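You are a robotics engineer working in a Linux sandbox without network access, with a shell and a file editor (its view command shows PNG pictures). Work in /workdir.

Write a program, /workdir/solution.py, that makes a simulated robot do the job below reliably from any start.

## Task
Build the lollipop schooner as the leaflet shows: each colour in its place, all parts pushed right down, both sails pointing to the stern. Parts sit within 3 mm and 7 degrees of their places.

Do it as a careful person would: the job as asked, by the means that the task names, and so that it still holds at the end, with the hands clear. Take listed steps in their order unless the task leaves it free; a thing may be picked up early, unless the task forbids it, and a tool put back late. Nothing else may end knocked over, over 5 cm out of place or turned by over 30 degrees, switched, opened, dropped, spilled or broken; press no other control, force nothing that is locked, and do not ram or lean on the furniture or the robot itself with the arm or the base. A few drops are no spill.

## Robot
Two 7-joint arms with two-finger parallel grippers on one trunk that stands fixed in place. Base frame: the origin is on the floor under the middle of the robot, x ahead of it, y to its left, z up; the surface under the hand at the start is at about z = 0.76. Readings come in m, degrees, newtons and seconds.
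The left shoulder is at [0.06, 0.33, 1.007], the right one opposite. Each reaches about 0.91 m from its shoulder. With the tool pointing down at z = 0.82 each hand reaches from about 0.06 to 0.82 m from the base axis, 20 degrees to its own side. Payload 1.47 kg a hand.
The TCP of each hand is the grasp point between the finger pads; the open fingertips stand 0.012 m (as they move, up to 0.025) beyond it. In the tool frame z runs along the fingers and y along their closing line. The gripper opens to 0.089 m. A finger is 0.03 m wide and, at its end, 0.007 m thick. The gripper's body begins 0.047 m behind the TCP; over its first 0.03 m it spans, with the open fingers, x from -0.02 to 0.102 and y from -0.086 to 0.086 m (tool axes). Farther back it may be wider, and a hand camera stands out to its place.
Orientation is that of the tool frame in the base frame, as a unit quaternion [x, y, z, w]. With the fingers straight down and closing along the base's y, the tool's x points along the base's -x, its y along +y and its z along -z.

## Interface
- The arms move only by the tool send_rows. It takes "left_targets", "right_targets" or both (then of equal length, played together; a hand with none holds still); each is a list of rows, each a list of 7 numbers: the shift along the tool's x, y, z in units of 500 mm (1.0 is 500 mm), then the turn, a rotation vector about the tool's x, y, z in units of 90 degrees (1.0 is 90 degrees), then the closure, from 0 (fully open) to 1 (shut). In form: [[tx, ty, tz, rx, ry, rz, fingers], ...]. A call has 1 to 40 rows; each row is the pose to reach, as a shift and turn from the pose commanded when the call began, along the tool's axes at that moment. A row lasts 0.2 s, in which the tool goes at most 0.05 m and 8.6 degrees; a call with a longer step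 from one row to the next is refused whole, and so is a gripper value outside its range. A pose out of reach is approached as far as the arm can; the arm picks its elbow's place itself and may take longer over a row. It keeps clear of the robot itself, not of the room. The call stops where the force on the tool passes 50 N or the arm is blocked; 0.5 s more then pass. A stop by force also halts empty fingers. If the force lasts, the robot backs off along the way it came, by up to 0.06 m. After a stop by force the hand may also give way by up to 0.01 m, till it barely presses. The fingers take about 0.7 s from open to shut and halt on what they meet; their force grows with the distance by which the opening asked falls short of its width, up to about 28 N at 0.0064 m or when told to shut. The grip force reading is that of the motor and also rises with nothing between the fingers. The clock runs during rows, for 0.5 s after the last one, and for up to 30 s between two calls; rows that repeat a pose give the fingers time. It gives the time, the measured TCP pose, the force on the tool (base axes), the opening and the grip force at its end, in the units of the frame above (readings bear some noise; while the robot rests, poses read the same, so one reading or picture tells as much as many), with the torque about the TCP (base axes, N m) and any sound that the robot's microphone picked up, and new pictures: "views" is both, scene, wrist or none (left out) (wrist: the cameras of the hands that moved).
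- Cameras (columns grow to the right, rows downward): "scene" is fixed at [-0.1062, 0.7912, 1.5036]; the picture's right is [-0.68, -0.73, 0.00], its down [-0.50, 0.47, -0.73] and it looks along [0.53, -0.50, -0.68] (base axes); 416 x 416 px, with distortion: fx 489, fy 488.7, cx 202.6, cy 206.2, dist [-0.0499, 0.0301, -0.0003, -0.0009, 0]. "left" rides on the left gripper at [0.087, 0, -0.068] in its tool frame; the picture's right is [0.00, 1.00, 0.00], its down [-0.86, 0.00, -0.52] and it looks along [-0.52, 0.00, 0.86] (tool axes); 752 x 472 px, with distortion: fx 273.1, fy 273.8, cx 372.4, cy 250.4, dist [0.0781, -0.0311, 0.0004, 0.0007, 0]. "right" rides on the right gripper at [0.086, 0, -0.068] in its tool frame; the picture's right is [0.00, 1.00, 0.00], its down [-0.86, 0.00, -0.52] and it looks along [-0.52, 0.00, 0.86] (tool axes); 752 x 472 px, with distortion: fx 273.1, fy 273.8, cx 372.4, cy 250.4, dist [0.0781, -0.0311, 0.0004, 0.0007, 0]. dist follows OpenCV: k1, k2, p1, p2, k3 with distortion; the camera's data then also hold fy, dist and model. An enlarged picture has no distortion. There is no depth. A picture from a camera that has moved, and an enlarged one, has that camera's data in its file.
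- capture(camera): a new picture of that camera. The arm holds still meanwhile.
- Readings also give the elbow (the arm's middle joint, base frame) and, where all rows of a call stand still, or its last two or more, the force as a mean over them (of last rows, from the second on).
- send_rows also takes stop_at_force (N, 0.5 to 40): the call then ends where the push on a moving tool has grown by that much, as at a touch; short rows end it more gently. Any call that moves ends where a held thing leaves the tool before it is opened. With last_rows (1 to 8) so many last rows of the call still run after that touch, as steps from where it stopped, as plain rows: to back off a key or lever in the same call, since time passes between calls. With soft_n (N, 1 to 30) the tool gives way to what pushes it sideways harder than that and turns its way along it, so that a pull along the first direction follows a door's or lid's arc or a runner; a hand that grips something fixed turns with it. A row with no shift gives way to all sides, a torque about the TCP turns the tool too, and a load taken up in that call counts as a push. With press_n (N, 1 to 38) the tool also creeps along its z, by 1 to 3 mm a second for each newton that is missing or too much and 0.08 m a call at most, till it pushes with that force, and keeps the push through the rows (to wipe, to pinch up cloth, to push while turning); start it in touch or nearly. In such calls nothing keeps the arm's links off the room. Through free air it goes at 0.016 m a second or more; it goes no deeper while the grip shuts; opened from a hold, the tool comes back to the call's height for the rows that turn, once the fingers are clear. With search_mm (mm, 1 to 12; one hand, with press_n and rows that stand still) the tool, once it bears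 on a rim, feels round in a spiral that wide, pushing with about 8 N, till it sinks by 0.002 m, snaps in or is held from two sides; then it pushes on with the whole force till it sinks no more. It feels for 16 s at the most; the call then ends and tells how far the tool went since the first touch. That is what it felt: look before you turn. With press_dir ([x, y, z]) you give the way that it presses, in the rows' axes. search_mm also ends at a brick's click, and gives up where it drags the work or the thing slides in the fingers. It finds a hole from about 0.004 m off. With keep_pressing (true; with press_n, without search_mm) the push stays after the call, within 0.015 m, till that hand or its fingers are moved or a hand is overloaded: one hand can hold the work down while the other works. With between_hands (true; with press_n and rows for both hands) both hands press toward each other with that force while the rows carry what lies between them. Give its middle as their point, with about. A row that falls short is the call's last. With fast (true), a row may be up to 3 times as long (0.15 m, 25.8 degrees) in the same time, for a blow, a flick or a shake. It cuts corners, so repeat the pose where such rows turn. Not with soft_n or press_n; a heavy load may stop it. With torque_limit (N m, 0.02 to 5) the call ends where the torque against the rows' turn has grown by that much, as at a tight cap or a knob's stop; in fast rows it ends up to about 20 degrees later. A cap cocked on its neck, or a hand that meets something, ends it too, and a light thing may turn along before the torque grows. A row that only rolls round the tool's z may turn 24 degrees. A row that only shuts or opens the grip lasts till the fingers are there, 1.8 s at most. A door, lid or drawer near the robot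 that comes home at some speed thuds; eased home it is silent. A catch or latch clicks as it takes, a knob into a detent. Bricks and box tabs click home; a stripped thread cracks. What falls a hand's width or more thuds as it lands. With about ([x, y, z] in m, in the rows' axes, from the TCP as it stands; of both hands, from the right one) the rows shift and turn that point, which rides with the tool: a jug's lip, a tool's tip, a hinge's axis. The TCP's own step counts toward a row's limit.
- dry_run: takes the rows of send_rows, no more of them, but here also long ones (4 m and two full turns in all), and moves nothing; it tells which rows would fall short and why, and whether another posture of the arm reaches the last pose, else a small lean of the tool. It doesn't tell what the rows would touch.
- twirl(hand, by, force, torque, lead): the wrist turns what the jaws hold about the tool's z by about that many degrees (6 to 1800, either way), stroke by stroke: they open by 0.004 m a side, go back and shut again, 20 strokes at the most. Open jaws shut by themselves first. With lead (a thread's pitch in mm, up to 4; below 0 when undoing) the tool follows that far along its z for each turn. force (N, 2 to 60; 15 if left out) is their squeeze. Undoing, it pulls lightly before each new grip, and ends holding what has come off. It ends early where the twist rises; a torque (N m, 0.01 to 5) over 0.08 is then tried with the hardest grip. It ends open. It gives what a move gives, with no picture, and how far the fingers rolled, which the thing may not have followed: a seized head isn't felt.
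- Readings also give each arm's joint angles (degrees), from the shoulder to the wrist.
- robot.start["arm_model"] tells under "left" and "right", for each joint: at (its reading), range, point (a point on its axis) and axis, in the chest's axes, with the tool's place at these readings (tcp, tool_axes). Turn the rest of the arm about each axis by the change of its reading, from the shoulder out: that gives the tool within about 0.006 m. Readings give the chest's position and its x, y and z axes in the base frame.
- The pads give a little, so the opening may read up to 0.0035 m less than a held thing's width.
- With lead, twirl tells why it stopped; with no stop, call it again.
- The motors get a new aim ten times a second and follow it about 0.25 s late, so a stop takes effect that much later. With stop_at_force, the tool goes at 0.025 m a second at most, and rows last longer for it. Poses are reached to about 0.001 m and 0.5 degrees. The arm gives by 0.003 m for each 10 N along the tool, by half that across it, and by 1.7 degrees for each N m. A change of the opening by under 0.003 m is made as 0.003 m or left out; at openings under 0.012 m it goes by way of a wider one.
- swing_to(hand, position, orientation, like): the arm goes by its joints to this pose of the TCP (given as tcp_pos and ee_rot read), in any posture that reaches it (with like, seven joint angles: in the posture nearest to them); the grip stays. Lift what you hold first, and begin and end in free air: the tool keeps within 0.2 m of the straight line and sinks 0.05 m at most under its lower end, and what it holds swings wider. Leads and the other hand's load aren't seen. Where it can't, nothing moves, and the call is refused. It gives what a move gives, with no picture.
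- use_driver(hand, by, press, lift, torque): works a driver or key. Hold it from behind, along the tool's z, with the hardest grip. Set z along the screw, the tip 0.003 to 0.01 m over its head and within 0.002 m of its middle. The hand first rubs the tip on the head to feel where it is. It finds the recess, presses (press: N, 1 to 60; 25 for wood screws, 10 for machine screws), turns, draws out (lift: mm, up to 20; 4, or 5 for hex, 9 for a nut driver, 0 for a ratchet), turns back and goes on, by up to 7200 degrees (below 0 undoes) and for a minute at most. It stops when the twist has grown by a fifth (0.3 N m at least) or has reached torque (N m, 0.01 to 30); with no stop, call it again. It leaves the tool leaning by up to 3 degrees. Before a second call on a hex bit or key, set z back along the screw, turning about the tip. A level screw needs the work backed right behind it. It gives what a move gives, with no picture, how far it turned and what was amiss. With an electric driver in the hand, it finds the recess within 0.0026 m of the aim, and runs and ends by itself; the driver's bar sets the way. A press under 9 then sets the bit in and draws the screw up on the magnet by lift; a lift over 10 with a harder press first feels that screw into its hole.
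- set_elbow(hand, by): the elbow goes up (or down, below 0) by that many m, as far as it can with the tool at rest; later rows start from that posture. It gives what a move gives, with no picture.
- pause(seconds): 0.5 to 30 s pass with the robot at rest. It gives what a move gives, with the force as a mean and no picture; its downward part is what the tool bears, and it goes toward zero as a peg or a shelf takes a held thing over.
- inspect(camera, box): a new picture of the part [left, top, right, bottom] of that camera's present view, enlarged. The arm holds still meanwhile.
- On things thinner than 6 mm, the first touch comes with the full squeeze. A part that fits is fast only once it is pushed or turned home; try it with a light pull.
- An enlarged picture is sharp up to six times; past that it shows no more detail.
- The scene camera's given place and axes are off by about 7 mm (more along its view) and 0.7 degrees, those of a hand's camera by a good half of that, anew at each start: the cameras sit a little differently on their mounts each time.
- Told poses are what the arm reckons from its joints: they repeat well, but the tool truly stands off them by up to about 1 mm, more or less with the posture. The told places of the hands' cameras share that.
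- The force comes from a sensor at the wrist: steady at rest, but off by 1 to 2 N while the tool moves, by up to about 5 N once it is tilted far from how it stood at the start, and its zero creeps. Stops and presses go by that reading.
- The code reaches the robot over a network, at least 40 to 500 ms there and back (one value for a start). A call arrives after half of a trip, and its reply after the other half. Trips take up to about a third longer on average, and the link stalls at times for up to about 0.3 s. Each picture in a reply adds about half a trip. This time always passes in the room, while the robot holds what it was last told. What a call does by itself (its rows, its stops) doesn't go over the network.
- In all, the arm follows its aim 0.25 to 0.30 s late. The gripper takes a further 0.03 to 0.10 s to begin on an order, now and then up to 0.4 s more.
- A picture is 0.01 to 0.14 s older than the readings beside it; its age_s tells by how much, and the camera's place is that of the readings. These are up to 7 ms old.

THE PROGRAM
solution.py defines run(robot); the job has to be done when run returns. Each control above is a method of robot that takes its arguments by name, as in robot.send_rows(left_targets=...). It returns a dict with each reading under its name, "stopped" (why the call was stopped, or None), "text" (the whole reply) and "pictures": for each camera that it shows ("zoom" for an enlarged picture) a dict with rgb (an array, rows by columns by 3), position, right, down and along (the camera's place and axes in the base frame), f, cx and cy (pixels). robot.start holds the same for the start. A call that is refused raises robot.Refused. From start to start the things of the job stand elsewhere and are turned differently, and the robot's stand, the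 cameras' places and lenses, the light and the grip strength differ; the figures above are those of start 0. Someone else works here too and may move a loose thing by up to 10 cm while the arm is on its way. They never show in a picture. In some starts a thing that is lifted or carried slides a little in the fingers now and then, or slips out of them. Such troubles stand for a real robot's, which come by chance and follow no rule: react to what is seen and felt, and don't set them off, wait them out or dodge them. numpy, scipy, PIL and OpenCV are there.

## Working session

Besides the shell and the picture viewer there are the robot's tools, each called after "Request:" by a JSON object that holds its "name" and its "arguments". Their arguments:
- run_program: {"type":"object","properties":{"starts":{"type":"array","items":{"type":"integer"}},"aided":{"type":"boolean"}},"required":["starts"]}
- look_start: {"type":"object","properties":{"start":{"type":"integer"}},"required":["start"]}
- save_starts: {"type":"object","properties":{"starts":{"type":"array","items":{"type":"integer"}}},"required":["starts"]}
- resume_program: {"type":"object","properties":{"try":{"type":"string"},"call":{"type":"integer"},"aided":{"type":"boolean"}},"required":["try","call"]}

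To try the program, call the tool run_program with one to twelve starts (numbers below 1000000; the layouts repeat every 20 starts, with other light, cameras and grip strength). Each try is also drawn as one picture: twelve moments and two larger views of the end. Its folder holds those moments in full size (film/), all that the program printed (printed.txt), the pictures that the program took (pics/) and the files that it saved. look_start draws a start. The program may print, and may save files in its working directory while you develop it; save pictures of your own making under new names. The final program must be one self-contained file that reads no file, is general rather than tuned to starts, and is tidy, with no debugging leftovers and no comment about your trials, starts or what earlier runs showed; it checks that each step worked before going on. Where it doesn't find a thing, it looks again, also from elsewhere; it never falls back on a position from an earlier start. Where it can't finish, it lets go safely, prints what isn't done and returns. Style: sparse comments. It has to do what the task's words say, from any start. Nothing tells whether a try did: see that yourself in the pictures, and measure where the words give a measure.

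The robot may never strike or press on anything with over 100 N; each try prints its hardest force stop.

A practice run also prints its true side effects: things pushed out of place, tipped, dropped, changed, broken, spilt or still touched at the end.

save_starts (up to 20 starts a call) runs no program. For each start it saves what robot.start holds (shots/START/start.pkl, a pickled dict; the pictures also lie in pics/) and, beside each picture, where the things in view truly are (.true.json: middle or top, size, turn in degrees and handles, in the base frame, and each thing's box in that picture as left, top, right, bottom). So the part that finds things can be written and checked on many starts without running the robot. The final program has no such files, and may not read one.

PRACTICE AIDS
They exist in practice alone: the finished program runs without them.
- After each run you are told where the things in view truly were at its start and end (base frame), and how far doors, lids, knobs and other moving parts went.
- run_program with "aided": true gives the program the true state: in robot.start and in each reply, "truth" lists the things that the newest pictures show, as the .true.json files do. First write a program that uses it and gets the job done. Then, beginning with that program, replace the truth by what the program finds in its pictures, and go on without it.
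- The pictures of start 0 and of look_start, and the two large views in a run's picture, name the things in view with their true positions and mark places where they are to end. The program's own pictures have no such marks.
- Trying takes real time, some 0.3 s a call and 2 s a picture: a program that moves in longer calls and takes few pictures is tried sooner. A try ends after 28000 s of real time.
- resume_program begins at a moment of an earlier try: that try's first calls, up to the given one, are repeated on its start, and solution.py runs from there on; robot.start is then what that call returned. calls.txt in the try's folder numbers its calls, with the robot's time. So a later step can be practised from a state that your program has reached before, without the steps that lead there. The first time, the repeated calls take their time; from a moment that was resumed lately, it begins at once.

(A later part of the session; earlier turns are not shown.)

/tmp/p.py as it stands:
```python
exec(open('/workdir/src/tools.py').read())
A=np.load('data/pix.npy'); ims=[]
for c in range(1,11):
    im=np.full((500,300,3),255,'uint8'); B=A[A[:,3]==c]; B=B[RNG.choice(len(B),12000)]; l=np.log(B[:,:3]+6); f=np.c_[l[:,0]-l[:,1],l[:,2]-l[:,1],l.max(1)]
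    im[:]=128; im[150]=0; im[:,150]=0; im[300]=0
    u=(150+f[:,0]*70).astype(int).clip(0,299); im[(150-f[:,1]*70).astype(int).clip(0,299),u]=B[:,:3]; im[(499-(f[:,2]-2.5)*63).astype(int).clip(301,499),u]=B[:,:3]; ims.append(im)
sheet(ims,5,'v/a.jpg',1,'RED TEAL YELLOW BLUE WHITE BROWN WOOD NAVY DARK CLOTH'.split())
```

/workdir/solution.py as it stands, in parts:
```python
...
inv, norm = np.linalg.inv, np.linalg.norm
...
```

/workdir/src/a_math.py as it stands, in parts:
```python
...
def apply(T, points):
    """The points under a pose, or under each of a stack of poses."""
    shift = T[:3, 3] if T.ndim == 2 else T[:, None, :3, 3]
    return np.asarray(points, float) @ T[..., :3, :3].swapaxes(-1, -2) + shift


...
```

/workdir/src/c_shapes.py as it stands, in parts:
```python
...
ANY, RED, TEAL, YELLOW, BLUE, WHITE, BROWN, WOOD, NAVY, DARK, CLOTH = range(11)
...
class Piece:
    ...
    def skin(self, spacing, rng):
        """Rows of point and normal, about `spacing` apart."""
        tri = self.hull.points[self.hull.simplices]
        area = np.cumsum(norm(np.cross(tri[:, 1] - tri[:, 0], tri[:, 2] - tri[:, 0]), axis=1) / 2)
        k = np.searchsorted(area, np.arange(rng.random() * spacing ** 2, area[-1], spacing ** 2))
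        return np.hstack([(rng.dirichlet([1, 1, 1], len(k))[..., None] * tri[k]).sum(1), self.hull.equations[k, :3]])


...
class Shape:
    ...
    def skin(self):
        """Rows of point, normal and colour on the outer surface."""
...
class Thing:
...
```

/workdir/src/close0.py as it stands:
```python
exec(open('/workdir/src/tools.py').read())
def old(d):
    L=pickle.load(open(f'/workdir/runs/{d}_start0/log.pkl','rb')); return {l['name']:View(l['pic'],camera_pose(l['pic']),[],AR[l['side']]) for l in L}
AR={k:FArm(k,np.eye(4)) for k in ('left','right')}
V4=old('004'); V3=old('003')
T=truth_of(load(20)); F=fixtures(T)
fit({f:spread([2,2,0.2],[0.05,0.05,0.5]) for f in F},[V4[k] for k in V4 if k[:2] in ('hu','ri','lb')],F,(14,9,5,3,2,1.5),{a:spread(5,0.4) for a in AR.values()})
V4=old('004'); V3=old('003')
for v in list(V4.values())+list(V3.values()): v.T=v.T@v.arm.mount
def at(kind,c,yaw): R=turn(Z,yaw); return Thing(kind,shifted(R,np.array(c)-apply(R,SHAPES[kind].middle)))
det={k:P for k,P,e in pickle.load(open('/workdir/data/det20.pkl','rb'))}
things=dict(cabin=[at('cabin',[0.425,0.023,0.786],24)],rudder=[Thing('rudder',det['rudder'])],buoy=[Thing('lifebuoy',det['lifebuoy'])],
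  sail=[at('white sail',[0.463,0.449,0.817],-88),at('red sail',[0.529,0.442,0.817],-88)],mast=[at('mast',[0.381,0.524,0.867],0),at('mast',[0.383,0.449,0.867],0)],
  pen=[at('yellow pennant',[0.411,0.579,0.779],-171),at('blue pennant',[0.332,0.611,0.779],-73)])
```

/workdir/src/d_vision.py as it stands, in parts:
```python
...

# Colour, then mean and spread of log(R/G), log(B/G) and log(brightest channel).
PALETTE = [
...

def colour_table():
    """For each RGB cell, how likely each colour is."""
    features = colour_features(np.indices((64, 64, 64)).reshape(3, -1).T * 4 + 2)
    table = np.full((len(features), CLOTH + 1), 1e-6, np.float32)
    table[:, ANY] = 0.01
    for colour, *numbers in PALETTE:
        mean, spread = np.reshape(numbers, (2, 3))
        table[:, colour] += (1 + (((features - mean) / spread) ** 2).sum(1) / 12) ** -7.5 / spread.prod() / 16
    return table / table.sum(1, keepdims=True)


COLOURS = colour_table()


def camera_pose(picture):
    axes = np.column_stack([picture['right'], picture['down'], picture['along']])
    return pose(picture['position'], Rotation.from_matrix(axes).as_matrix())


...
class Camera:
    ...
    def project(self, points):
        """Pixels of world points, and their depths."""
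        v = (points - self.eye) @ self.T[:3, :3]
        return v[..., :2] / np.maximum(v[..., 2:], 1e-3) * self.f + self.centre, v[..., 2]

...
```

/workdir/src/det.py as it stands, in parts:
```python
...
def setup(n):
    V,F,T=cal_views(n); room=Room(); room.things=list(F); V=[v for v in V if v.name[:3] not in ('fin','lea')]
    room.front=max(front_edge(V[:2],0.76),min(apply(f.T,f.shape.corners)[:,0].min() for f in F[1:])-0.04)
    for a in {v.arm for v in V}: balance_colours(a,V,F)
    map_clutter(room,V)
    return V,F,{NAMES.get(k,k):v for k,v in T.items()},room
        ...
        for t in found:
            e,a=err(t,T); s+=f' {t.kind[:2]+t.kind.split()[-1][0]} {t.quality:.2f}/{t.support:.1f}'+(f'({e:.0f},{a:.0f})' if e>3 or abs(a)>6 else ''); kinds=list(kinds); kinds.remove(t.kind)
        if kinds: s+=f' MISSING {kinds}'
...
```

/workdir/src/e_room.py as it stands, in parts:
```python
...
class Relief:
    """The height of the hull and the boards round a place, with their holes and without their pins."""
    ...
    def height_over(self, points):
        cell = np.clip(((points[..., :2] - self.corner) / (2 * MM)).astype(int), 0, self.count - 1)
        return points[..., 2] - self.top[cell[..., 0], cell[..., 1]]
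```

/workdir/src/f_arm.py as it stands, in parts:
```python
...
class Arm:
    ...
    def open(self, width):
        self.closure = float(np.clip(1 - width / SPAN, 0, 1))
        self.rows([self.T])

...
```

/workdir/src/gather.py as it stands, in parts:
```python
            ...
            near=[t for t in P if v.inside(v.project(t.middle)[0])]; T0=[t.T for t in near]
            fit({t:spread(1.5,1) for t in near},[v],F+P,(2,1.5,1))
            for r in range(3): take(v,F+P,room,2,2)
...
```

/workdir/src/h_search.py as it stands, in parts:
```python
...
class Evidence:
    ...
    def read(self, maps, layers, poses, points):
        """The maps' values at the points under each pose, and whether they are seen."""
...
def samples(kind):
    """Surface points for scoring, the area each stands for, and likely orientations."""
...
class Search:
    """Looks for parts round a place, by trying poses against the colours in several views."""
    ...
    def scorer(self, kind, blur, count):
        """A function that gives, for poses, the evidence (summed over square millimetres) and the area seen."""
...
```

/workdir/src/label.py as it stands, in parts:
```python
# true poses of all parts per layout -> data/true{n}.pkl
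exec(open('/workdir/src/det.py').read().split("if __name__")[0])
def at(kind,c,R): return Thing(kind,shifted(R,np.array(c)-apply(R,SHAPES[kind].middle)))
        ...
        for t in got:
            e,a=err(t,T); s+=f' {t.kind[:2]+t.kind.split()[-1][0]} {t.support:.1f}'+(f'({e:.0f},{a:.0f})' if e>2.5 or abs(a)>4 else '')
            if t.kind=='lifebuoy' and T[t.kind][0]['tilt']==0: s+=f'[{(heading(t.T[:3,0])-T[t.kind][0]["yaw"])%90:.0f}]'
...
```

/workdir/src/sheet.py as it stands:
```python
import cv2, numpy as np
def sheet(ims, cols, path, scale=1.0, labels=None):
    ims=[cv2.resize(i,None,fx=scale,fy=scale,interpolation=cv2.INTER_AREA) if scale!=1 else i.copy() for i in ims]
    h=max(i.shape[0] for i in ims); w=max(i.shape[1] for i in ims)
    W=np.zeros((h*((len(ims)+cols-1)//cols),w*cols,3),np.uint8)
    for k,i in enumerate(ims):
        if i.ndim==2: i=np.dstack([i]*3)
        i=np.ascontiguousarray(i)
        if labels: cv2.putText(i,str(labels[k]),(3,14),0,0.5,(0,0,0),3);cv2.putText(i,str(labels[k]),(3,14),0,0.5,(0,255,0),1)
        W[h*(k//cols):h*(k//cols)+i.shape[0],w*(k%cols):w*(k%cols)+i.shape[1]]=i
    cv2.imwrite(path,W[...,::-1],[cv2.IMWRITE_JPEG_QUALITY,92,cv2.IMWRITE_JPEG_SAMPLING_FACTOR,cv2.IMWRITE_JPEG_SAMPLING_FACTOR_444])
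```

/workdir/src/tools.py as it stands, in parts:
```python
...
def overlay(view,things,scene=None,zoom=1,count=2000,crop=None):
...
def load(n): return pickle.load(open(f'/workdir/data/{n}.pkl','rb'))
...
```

View /workdir/v/a.jpg

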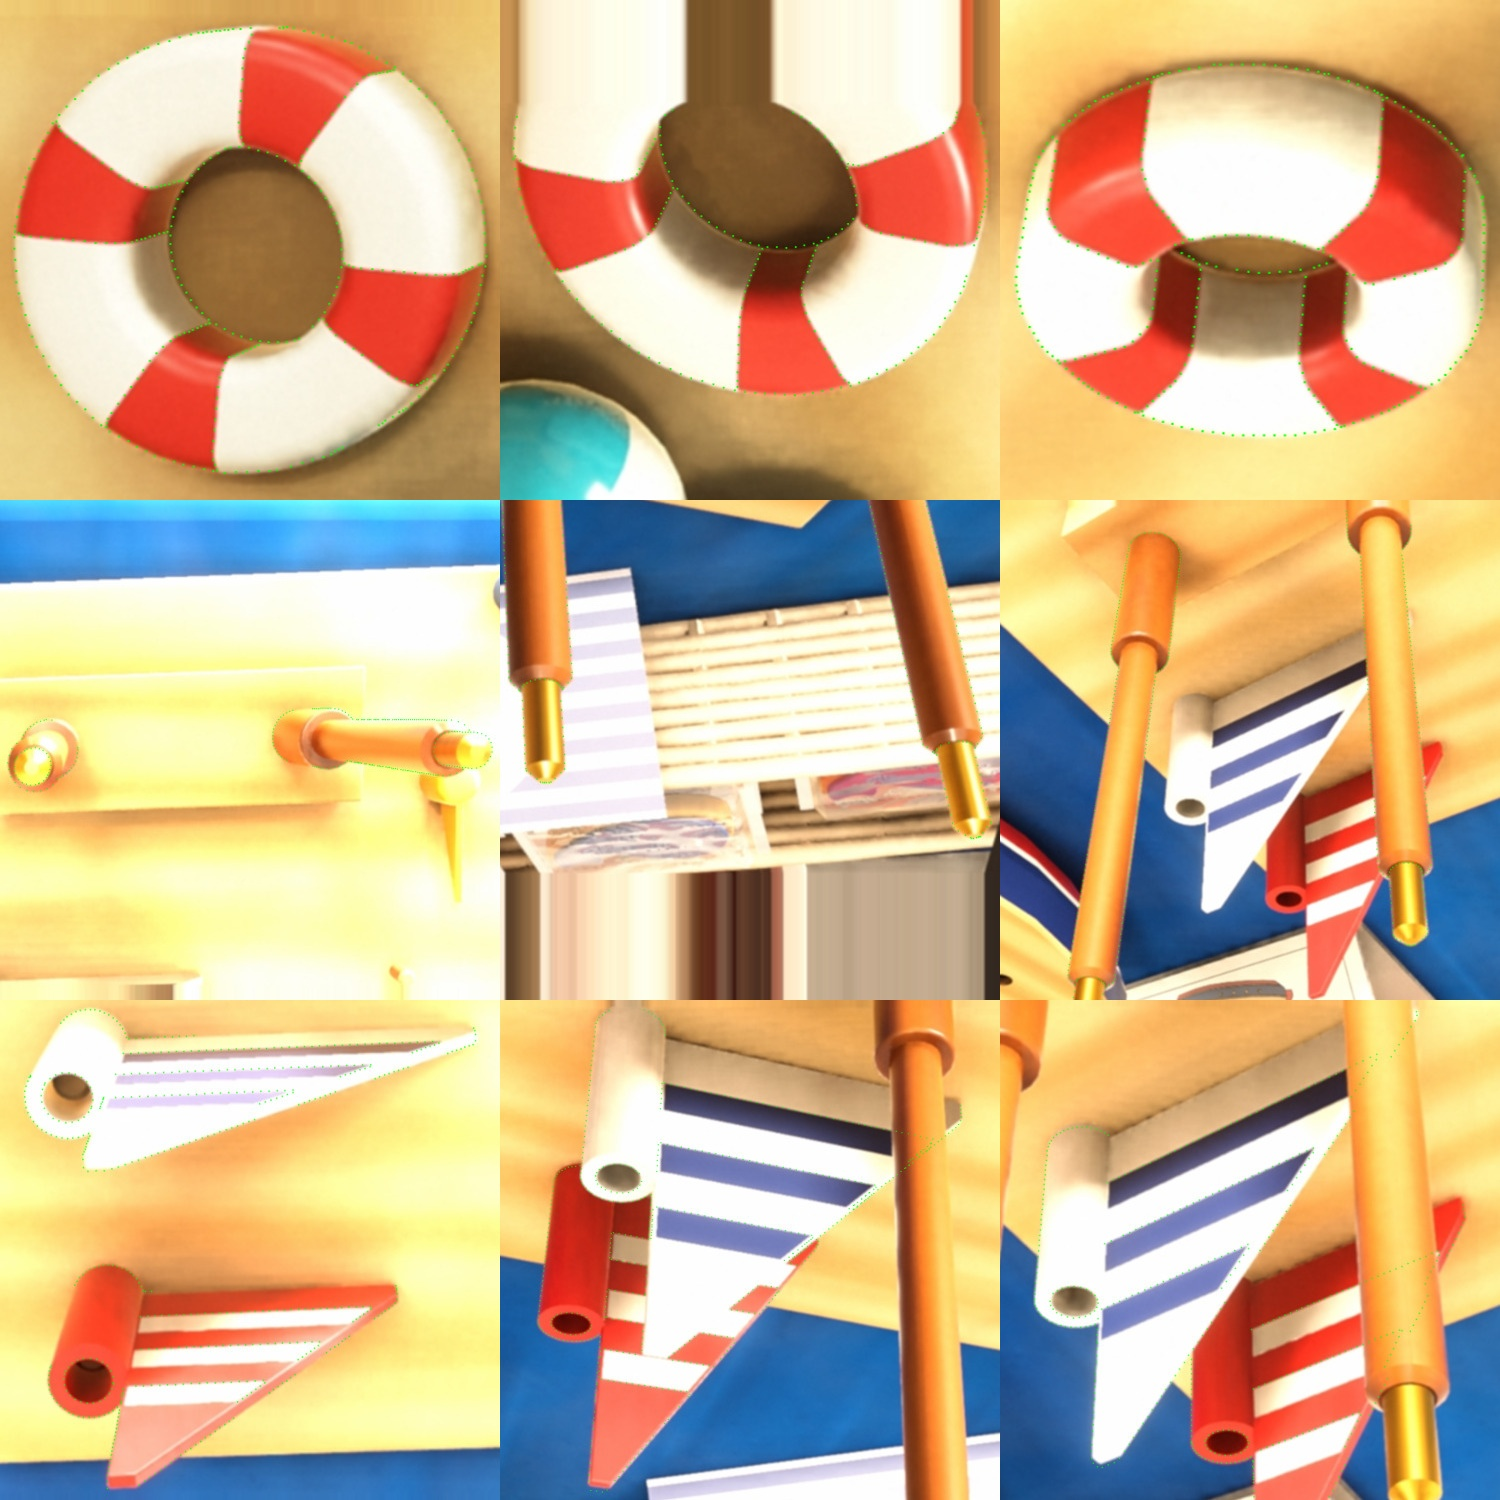

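```bash
cd /workdir; export OMP_NUM_THREADS=1 OPENBLAS_NUM_THREADS=1; sed -i 's/^            fit({t:spread(1.5,1) for t in near}/            if near: fit({t:spread(1.5,1) for t in near}/' src/gather.py; time python3 src/gather.py && python3 /tmp/p.py
```

```text
[0.9  1.   1.18]
[0.94 1.   1.14]
[(1, [57231, 11400, 23163]), (2, [21254, 957, 10182]), (3, [18606, 246, 7251]), (4, [9279, 307, 2409]), (5, [69951, 8122, 30528]), (6, [35090, 3533, 16557]), (7, [159806, 106178, 81612]), (8, [5338, 51, 3537]), (9, [35490, 20035, 2667]), (10, [64000, 62478, 39945])]
real	5m3.772s
user	5m3.584s
sys	0m1.163s
```

View /workdir/v/a.jpg

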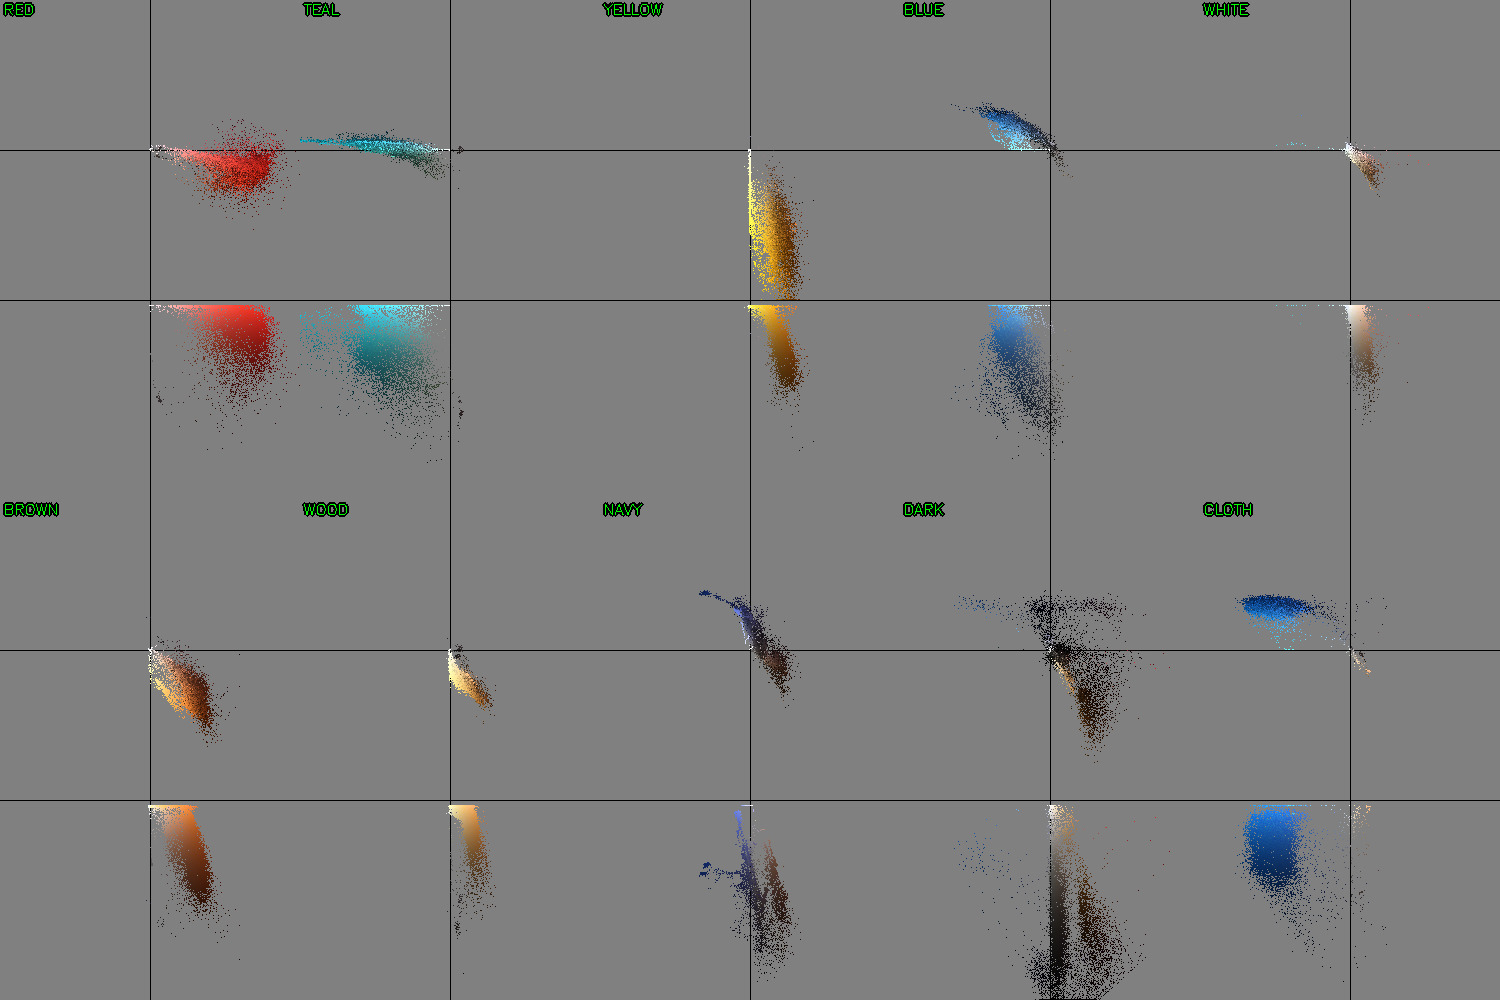

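```bash
cd /workdir; export OMP_NUM_THREADS=1 OPENBLAS_NUM_THREADS=1; cat > src/gmm.py <<'E'
exec(open('/workdir/src/tools.py').read())
A=np.load('data/pix.npy'); NM='ANY RED TEAL YELLOW BLUE WHITE BROWN WOOD NAVY DARK CLOTH'.split(); nu=8
def feat(rgb): c=np.log(rgb+6.0); return np.stack([c[:,0]-c[:,1],c[:,2]-c[:,1],c.max(1)],1)
S={}
for c in range(1,11):
    B=[A[(A[:,3]==c)&(A[:,4]==z)] for z in range(3)]
    S[c]=np.vstack([b[RNG.choice(len(b),m)] for b,m in zip(B,(5000,1500,1500))])[:,:3]
def dens(f,w,m,C): d=f-m; q=np.einsum('ij,jk,ik->i',d,inv(C),d); return w*(1+q/nu)**(-(nu+3)/2)/np.sqrt(np.linalg.det(C)),q
def em(f,K,diag):
    best=None
    for rep in range(4):
        P=[(1/K,f[RNG.integers(len(f))],np.cov(f.T)) for k in range(K)]
        for it in range(50):
            D,Q=map(np.array,zip(*[dens(f,*p) for p in P])); R=D/(D.sum(0)+1e-3); U=R*(nu+3)/(nu+Q); P=[]
            for r,u in zip(R,U):
                m=u@f/(u.sum()+1e-9); d=f-m; C=(d.T*u)@d/(r.sum()+1e-9)+np.diag([.025,.03,.05])**2
                P.append((r.mean(),m,np.diag(np.diag(C)) if diag else C))
        ll=np.log(D.sum(0)+1e-3).mean()
        if best is None or ll>best[0]: best=(ll,P)
    return best[1]
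for K,diag in ((3,True),(2,False),(3,False)):
    M={c:em(feat(S[c]),K,diag) for c in S}; conf=[]
    for c in S:
        f=feat(S[c]); L=np.array([sum(dens(f,*p)[0] for p in M[k]) for k in S]); L/=L.sum(0)+0.02; conf.append(L.mean(1))
    print(K,diag,np.diag(conf))
    if (K,diag)==(3,False):
        print(np.array(conf))
        rows=[]
        for c in M:
            for w,m,C in sorted(M[c],key=lambda p:-p[0]):
                s=np.sqrt(np.diag(C)); r=C/np.outer(s,s)
                rows.append(f'({NM[c]}, '+', '.join(str(int(round(100*v))) for v in [w,*m,*s,r[0,1],r[0,2],r[1,2]])+')')
        open('/tmp/pal.txt','w').write(',\n'.join('    '+', '.join(rows[i:i+2]) for i in range(0,len(rows),2)))
E
python3 src/gmm.py; cat /tmp/pal.txt
```

```text
3 True [0.95 0.95 0.9  0.88 0.86 0.79 0.86 0.74 0.78 0.94]
2 False [0.97 0.97 0.9  0.89 0.86 0.84 0.9  0.79 0.76 0.92]
3 False [0.97 0.97 0.91 0.91 0.86 0.86 0.88 0.82 0.79 0.93]
[[0.97 0.   0.   0.   0.   0.01 0.   0.   0.   0.  ]
 [0.   0.97 0.   0.02 0.   0.   0.   0.   0.   0.  ]
 [0.   0.   0.91 0.   0.01 0.01 0.04 0.   0.01 0.  ]
 [0.   0.02 0.   0.91 0.   0.   0.   0.01 0.02 0.04]
 [0.   0.   0.01 0.   0.86 0.03 0.02 0.03 0.05 0.  ]
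 [0.01 0.   0.01 0.   0.04 0.86 0.04 0.02 0.02 0.  ]
 [0.   0.   0.03 0.   0.03 0.03 0.88 0.01 0.02 0.  ]
 [0.   0.   0.01 0.01 0.02 0.02 0.   0.82 0.1  0.01]
 [0.   0.   0.01 0.01 0.07 0.01 0.03 0.06 0.79 0.01]
 [0.   0.   0.   0.05 0.   0.   0.   0.01 0.01 0.93]]
    (RED, 47, 113, -18, 539, 28, 8, 15, -60, -37, 17), (RED, 33, 147, -26, 511, 14, 13, 23, 35, -26, -10),
    (RED, 19, 118, -35, 484, 24, 18, 34, 0, -15, 12), (TEAL, 67, -99, 5, 487, 26, 6, 26, -47, -10, -4),
    (TEAL, 25, -88, 5, 544, 28, 6, 13, -40, -1, -9), (TEAL, 7, -57, -8, 429, 23, 11, 29, -72, -4, 9),
    (YELLOW, 40, 36, -140, 530, 9, 32, 16, -55, -51, 4), (YELLOW, 39, 47, -128, 480, 9, 34, 25, -47, -43, 3),
    (YELLOW, 21, 10, -97, 554, 11, 49, 6, -77, -32, 19), (BLUE, 54, -55, 38, 506, 14, 8, 25, -68, 14, -41),
    (BLUE, 25, -53, 22, 556, 15, 13, 6, -70, 6, -14), (BLUE, 21, -29, 28, 429, 19, 14, 34, -89, -22, 21),
    (WHITE, 67, 6, -7, 545, 6, 7, 13, -71, -57, 54), (WHITE, 25, 12, -13, 510, 6, 7, 20, -57, -10, 10),
    (WHITE, 9, 24, -27, 469, 8, 10, 25, -63, -7, 7), (BROWN, 67, 64, -66, 483, 10, 16, 36, -50, -62, 2),
    (BROWN, 28, 42, -32, 494, 17, 15, 35, -90, -66, 51), (BROWN, 5, 28, -59, 555, 14, 17, 6, -77, -19, 3),
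    (WOOD, 70, 29, -52, 524, 6, 9, 19, -73, -35, 22), (WOOD, 25, 13, -38, 551, 9, 12, 8, -74, -39, 25),
    (WOOD, 5, 34, -48, 439, 14, 22, 31, -87, 36, -48), (NAVY, 55, 5, 24, 437, 15, 25, 60, -86, -77, 60),
    (NAVY, 26, 36, -18, 432, 8, 9, 32, -25, -68, -2), (NAVY, 19, -40, 73, 442, 16, 7, 14, -84, -43, 37),
    (DARK, 55, 11, -8, 380, 7, 7, 72, -34, -20, -19), (DARK, 31, 50, -70, 384, 9, 17, 36, -51, -48, 2),
    (DARK, 13, 43, 1, 281, 36, 39, 37, -66, 26, -13), (CLOTH, 86, -108, 64, 480, 16, 6, 27, -17, -24, -36),
    (CLOTH, 11, -102, 57, 531, 15, 9, 14, -11, 15, -43), (CLOTH, 3, -15, 23, 437, 28, 30, 75, -87, 53, -70)
```

```bash
cd /workdir; export OMP_NUM_THREADS=1 OPENBLAS_NUM_THREADS=1; python3 - <<'E'
s=open('src/d_vision.py').read()
i=s.index('# Colour, then'); j=s.index('COLOURS = colour_table')
s=s[:i]+'''# Colour; then, in hundredths, a weight and the means, spreads and correlations of log(R/G), log(B/G) and log(brightness).
PALETTE = [
'''+open('/tmp/pal.txt').read()+''']


def colour_table():
    """For each RGB cell, how likely each colour is."""
    c = np.log(np.indices((64, 64, 64)).reshape(3, -1).T * 4 + 8.0)
    features = np.column_stack([c[:, 0] - c[:, 1], c[:, 2] - c[:, 1], c.max(1)])
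    table = np.zeros((len(c), CLOTH + 1), np.float32)
    table[:, ANY] = 0.01
    for colour, *numbers in PALETTE:
        weight, mean, sigma, (xy, xz, yz) = np.split(np.array(numbers) / 100, [1, 4, 7])
        C = np.array([[1, xy, xz], [xy, 1, yz], [xz, yz, 1]]) * np.outer(sigma, sigma) * 1.2
        d = features - mean
        table[:, colour] += weight * (1 + (d @ inv(C) * d).sum(1) / 8) ** -5.5 / np.sqrt(np.linalg.det(C)) / 16
    return table / table.sum(1, keepdims=True)


'''+s[j:]
open('src/d_vision.py','w').write(s)
s=open('src/det.py').read()
s=s.replace("""{t.quality:.2f}/{t.support:.1f}'+""","""{t.quality*100:.0f}/{t.support*10:.0f}'+""").replace("e>3 or","e>2.5 or")
open('src/det.py','w').write(s)
E
python3 src/det.py $(seq 20 29) > /tmp/o1 & python3 src/det.py $(seq 30 39) > /tmp/o2; wait; cat /tmp/o1 /tmp/o2
```

```text
20 cac 57/8 rur 84/8 lil 63/7 tel 75/7 rel 66/8 tel 73/8 rel 80/8 whs 65/8 mam 55/8 res 52/7 blp 58/7(3,151) yep 66/5(19,80) mam 55/8 5
21 rur 83/7 cac 57/7 lil 72/8 rel 81/8 tel 80/8 rel 80/8 tel 79/8 whs 68/8(3,-0) mam 58/8 res 45/7 yep 61/6(14,83) blp 55/8(2,177) mam 67/8 5
22 cac 60/8 rur 87/8 lil 66/7 rel 77/8 tel 77/8 tel 78/8 rel 76/8 whs 69/8 mam 55/8 res 57/8 blp 63/6(19,100) yep 59/5(21,70) mam 59/8 5
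23 cac 65/7 rur 87/8 lil 73/7 tel 83/8 rel 83/8 rel 71/8 tel 81/9 whs 63/7 mam 59/8 res 52/7 yep 72/8 blp 55/5(17,88) mam 67/7 4
24 cac 68/8 rur 81/8 lil 66/8 rel 74/8 tel 81/9 tel 82/8 rel 66/8 whs 62/7 mam 57/8 res 45/7 yep 78/6(20,95) blp 65/8(1,176) mam 60/8 4
25 cac 63/7 rur 85/8 lil 69/7 rel 82/8 tel 70/8 rel 81/8 tel 76/9 whs 56/8 res 57/8 mam 52/8 blp 49/8 yep 68/8 mam 56/8 5
26 cac 66/8 rur 84/7 lil 76/7(1,178) rel 84/8 tel 83/8 tel 77/8 rel 83/8 whs 64/7(3,0) res 50/7(3,0) mam 57/8 yep 73/5(18,97) blp 60/6(18,91) mam 56/6(7,1) 5
27 cac 60/8 rur 86/8 lil 73/7(1,178) tel 70/8 rel 76/8 tel 75/8 rel 77/8 whs 66/7 res 55/7 mam 55/8 blp 81/7(1,177) yep 52/6(20,101) mam 51/8 5
28 cac 70/8 rur 37/3(4,9) lil 72/7 rel 79/9 tel 80/8 tel 80/9 rel 80/8 res 60/8 mam 69/8 yep 60/5(17,87) blp 27/8(2,171) mam 64/8(3,0) MISSING ['white sail'] 5
29 cac 65/7 rur 86/8 lil 66/7 tel 80/8 rel 82/7 tel 86/8 rel 32/8 whs 64/7 res 57/7 mam 62/8 blp 62/8(1,176) yep 63/5(19,69) mam 64/8 4
30 cac 58/7 rur 55/3(2,18) lil 67/7 tel 81/8 rel 63/8 tel 78/8 rel 46/8 whs 66/8 mam 65/8 res 53/8 yep 53/7(1,160) blp 51/5(22,71) mam 59/8 5
31 cac 55/7 rur 86/7 lil 67/8 tel 80/8 rel 76/8 rel 70/8 tel 85/8 mam 56/8 res 50/7 yep 54/5(4,87) blp 56/5(18,85) mam 53/8 MISSING ['white sail'] 5
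32 cac 61/8 rur 79/7 rel 77/8 tel 78/8 lil 68/7 tel 74/7 rel 83/8 whs 55/8 res 56/8 mam 39/8 yep 47/7(1,176) blp 33/5(19,100) mam 44/8 5
33 cac 66/8 rur 60/4(2,11) lil 70/8 tel 78/8 rel 75/8 tel 81/8 rel 82/8 whs 40/7 mam 67/8 res 44/7 yep 51/6(3,94) blp 42/2(306,80) mam 65/8 4
34 cac 63/7 rur 65/5(4,10) rel 81/9(3,-1) tel 75/8 lil 48/7 rel 72/8 tel 77/8 whs 52/8 res 51/8 mam 64/8 yep 50/5(3,109) blp 51/5(18,82) mam 58/8 5
35 cac 59/6 rur 87/6 lil 70/8 tel 67/8 rel 80/8 tel 51/8 rel 68/8 whs 64/8 mam 66/8 res 51/7 yep 70/6(3,140) blp 35/5(7,69) mam 70/7 5
36 cac 55/7 rur 86/7 tel 77/8 rel 82/8 lil 75/7 rel 83/8 tel 85/8 whs 60/8 res 53/8 mam 46/8 blp 55/5(20,70) yep 38/8(1,6) mam 52/8 5
37 cac 62/7 rur 81/8 lil 74/7 tel 82/8 rel 82/8 rel 84/8 tel 83/8 whs 48/4(41,123) res 45/7(3,0) mam 56/8 yep 64/6(3,120) blp 48/5(4,130) mam 52/7 5
38 cac 33/8 rur 56/7 lil 75/7(2,178) rel 85/8 tel 80/8 rel 81/7 tel 81/8 whs 62/8(3,-0) mam 59/8 res 47/7(3,0) yep 27/6(5,79) blp 47/5(22,99) mam 63/8 4
39 cac 67/8 rur 75/8 tel 82/8 lil 79/8(2,178) rel 76/9 tel 79/9 rel 76/8 whs 59/7 res 57/7 mam 46/8 yep 61/6(3,133) blp 54/4(19,93) mam 56/8 4
```

```bash
cd /workdir; export OMP_NUM_THREADS=1 OPENBLAS_NUM_THREADS=1; cat > /tmp/a.py <<'E'
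exec(open('/workdir/src/det.py').read().split("if __name__")[0])
ims=[]
for n,kind in ((22,'yellow pennant'),(26,'blue pennant'),(31,'white sail'),(28,'rudder'),(34,'rudder')):
    V,F,T,room=setup(n); P=[Thing(k,t) for k,t in pickle.load(open(f'data/true{n}.pkl','rb'))]
    t=[p for p in P if p.kind==kind][0]; W=[v for v in V if v.name[:3]==('lol' if kind=='rudder' else 'rig')]
    d=[Thing(k,t) for k,t,e in pickle.load(open(f'data/det{n}.pkl','rb')) if k==kind] or [t]
    S=Search(room,W,t.middle,0.1,F+[p for p in P if p is not t])
    for blur,c in ((2.5,50),(1.2,110),(0.5,300),(0.5,3000)): print(n,kind,blur,np.round(S.scorer(kind,blur,c)(np.array([t.T,d[0].T]))).ravel(),end=' | ')
    print()
    for v in W:
        z=2 if 'sail' in kind else 4; im=overlay(v,d,F+d,z); c=(v.project(t.middle)[0]+.5)*z; ims.append(cv2.getRectSubPix(im,(300,240),tuple(np.round(c)+.5)))
sheet(ims,4,'v/a.jpg',1)
E
python3 /tmp/a.py
```

```text
22 yellow pennant 2.5 [2122. 2111. 1223. 1055.] | 22 yellow pennant 1.2 [2668. 1925. 1223. 1086.] | 22 yellow pennant 0.5 [2879. 1314. 1248. 1078.] | 22 yellow pennant 0.5 [2810. 1440. 1214. 1180.] | 
26 blue pennant 2.5 [2022. 1707. 1187.  925.] | 26 blue pennant 1.2 [2320. 1925. 1166. 1001.] | 26 blue pennant 0.5 [2261. 2147. 1075. 1159.] | 26 blue pennant 0.5 [2077. 2042. 1005. 1154.] | 
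31 white sail 2.5 [20583. 20583. 10137. 10137.] | 31 white sail 1.2 [22058. 22058. 11128. 11128.] | 31 white sail 0.5 [19357. 19357.  9672.  9672.] | 31 white sail 0.5 [18737. 18737.  9313.  9313.] | 
28 rudder 2.5 [11526.  7826.  4612.  5561.] | 28 rudder 1.2 [11072.  4982.  4657.  5441.] | 28 rudder 0.5 [10387.  3903.  4450.  5947.] | 28 rudder 0.5 [10717.  4542.  4508.  6098.] | 
34 rudder 2.5 [12869.  8597.  4720.  4244.] | 34 rudder 1.2 [12332.  3524.  4647.  3761.] | 34 rudder 0.5 [11025.  2410.  4296.  4501.] | 34 rudder 0.5 [10758.  2430.  4340.  4453.] | 
```

View /workdir/v/a.jpg

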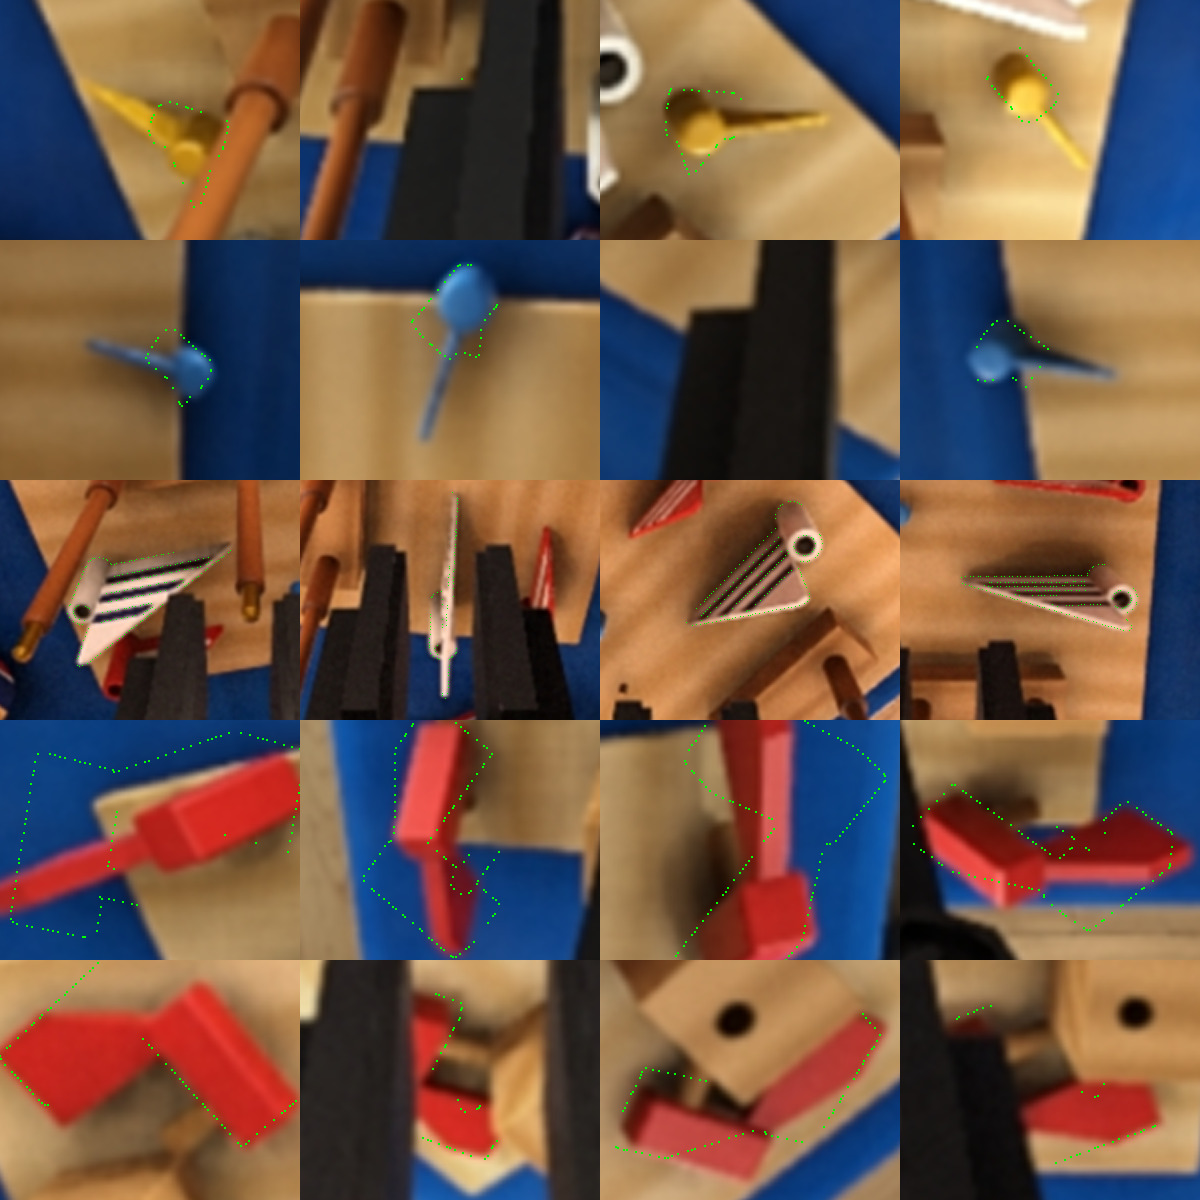

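```bash
cd /workdir; export OMP_NUM_THREADS=1 OPENBLAS_NUM_THREADS=1; cat > /tmp/a.py <<'E'
exec(open('/workdir/src/det.py').read().split("if __name__")[0])
n,kind=22,'yellow pennant'
V,F,T,room=setup(n)
d=[Thing(k,t) for k,t,e in pickle.load(open(f'data/det{n}.pkl','rb')) if k==kind][0]; print(d.T*[1,1,1,1000])
R=Relief(room,F,d.middle,0.2); skin=samples(kind)[0]; print(samples(kind)[1],np.sort(R.height_over(apply(d.T,skin[:60,:3]))*1e3).round()[:12], np.unique(R.top.round(3)))
E
python3 /tmp/a.py
```

```text
[[  -0.21    0.73   -0.65  458.46]
 [  -0.27   -0.68   -0.68  468.65]
 [  -0.94    0.03    0.34  770.6 ]
 [   0.      0.      0.   1000.  ]]
1890.0 [-5. -4. -4. -3. -3. -3. -2. -0. -0.  1.  1.  2.] [0.76 0.77 0.77 0.78 0.79 0.8  0.81]
```

```bash
cd /workdir; ls; wc -l src/*.py; cat build.sh
```

```text
__pycache__
build.sh
data
pics
runs
shots
solution.py
src
start0
v
   99 src/a_math.py
  100 src/b_kin.py
  291 src/c_shapes.py
   12 src/cal.py
   11 src/close.py
   14 src/close0.py
  228 src/d_vision.py
   24 src/det.py
   35 src/dev0.py
   47 src/dev1.py
   27 src/dev2.py
   52 src/dev_collect.py
   53 src/e_room.py
  250 src/f_arm.py
   68 src/g_find.py
   37 src/gather.py
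   33 src/gmm.py
  172 src/h_search.py
   22 src/label.py
    7 src/lg.py
   29 src/meas.py
   23 src/mock.py
   64 src/shapefit.py
   11 src/sheet.py
   57 src/tools.py
 1766 total
#!/bin/bash
# build.sh [extra files]: solution.py from src/[a-y]_*.py
cd /workdir; cat src/[a-y]_*.py "$@" > solution.py; python3 -m py_compile solution.py
```

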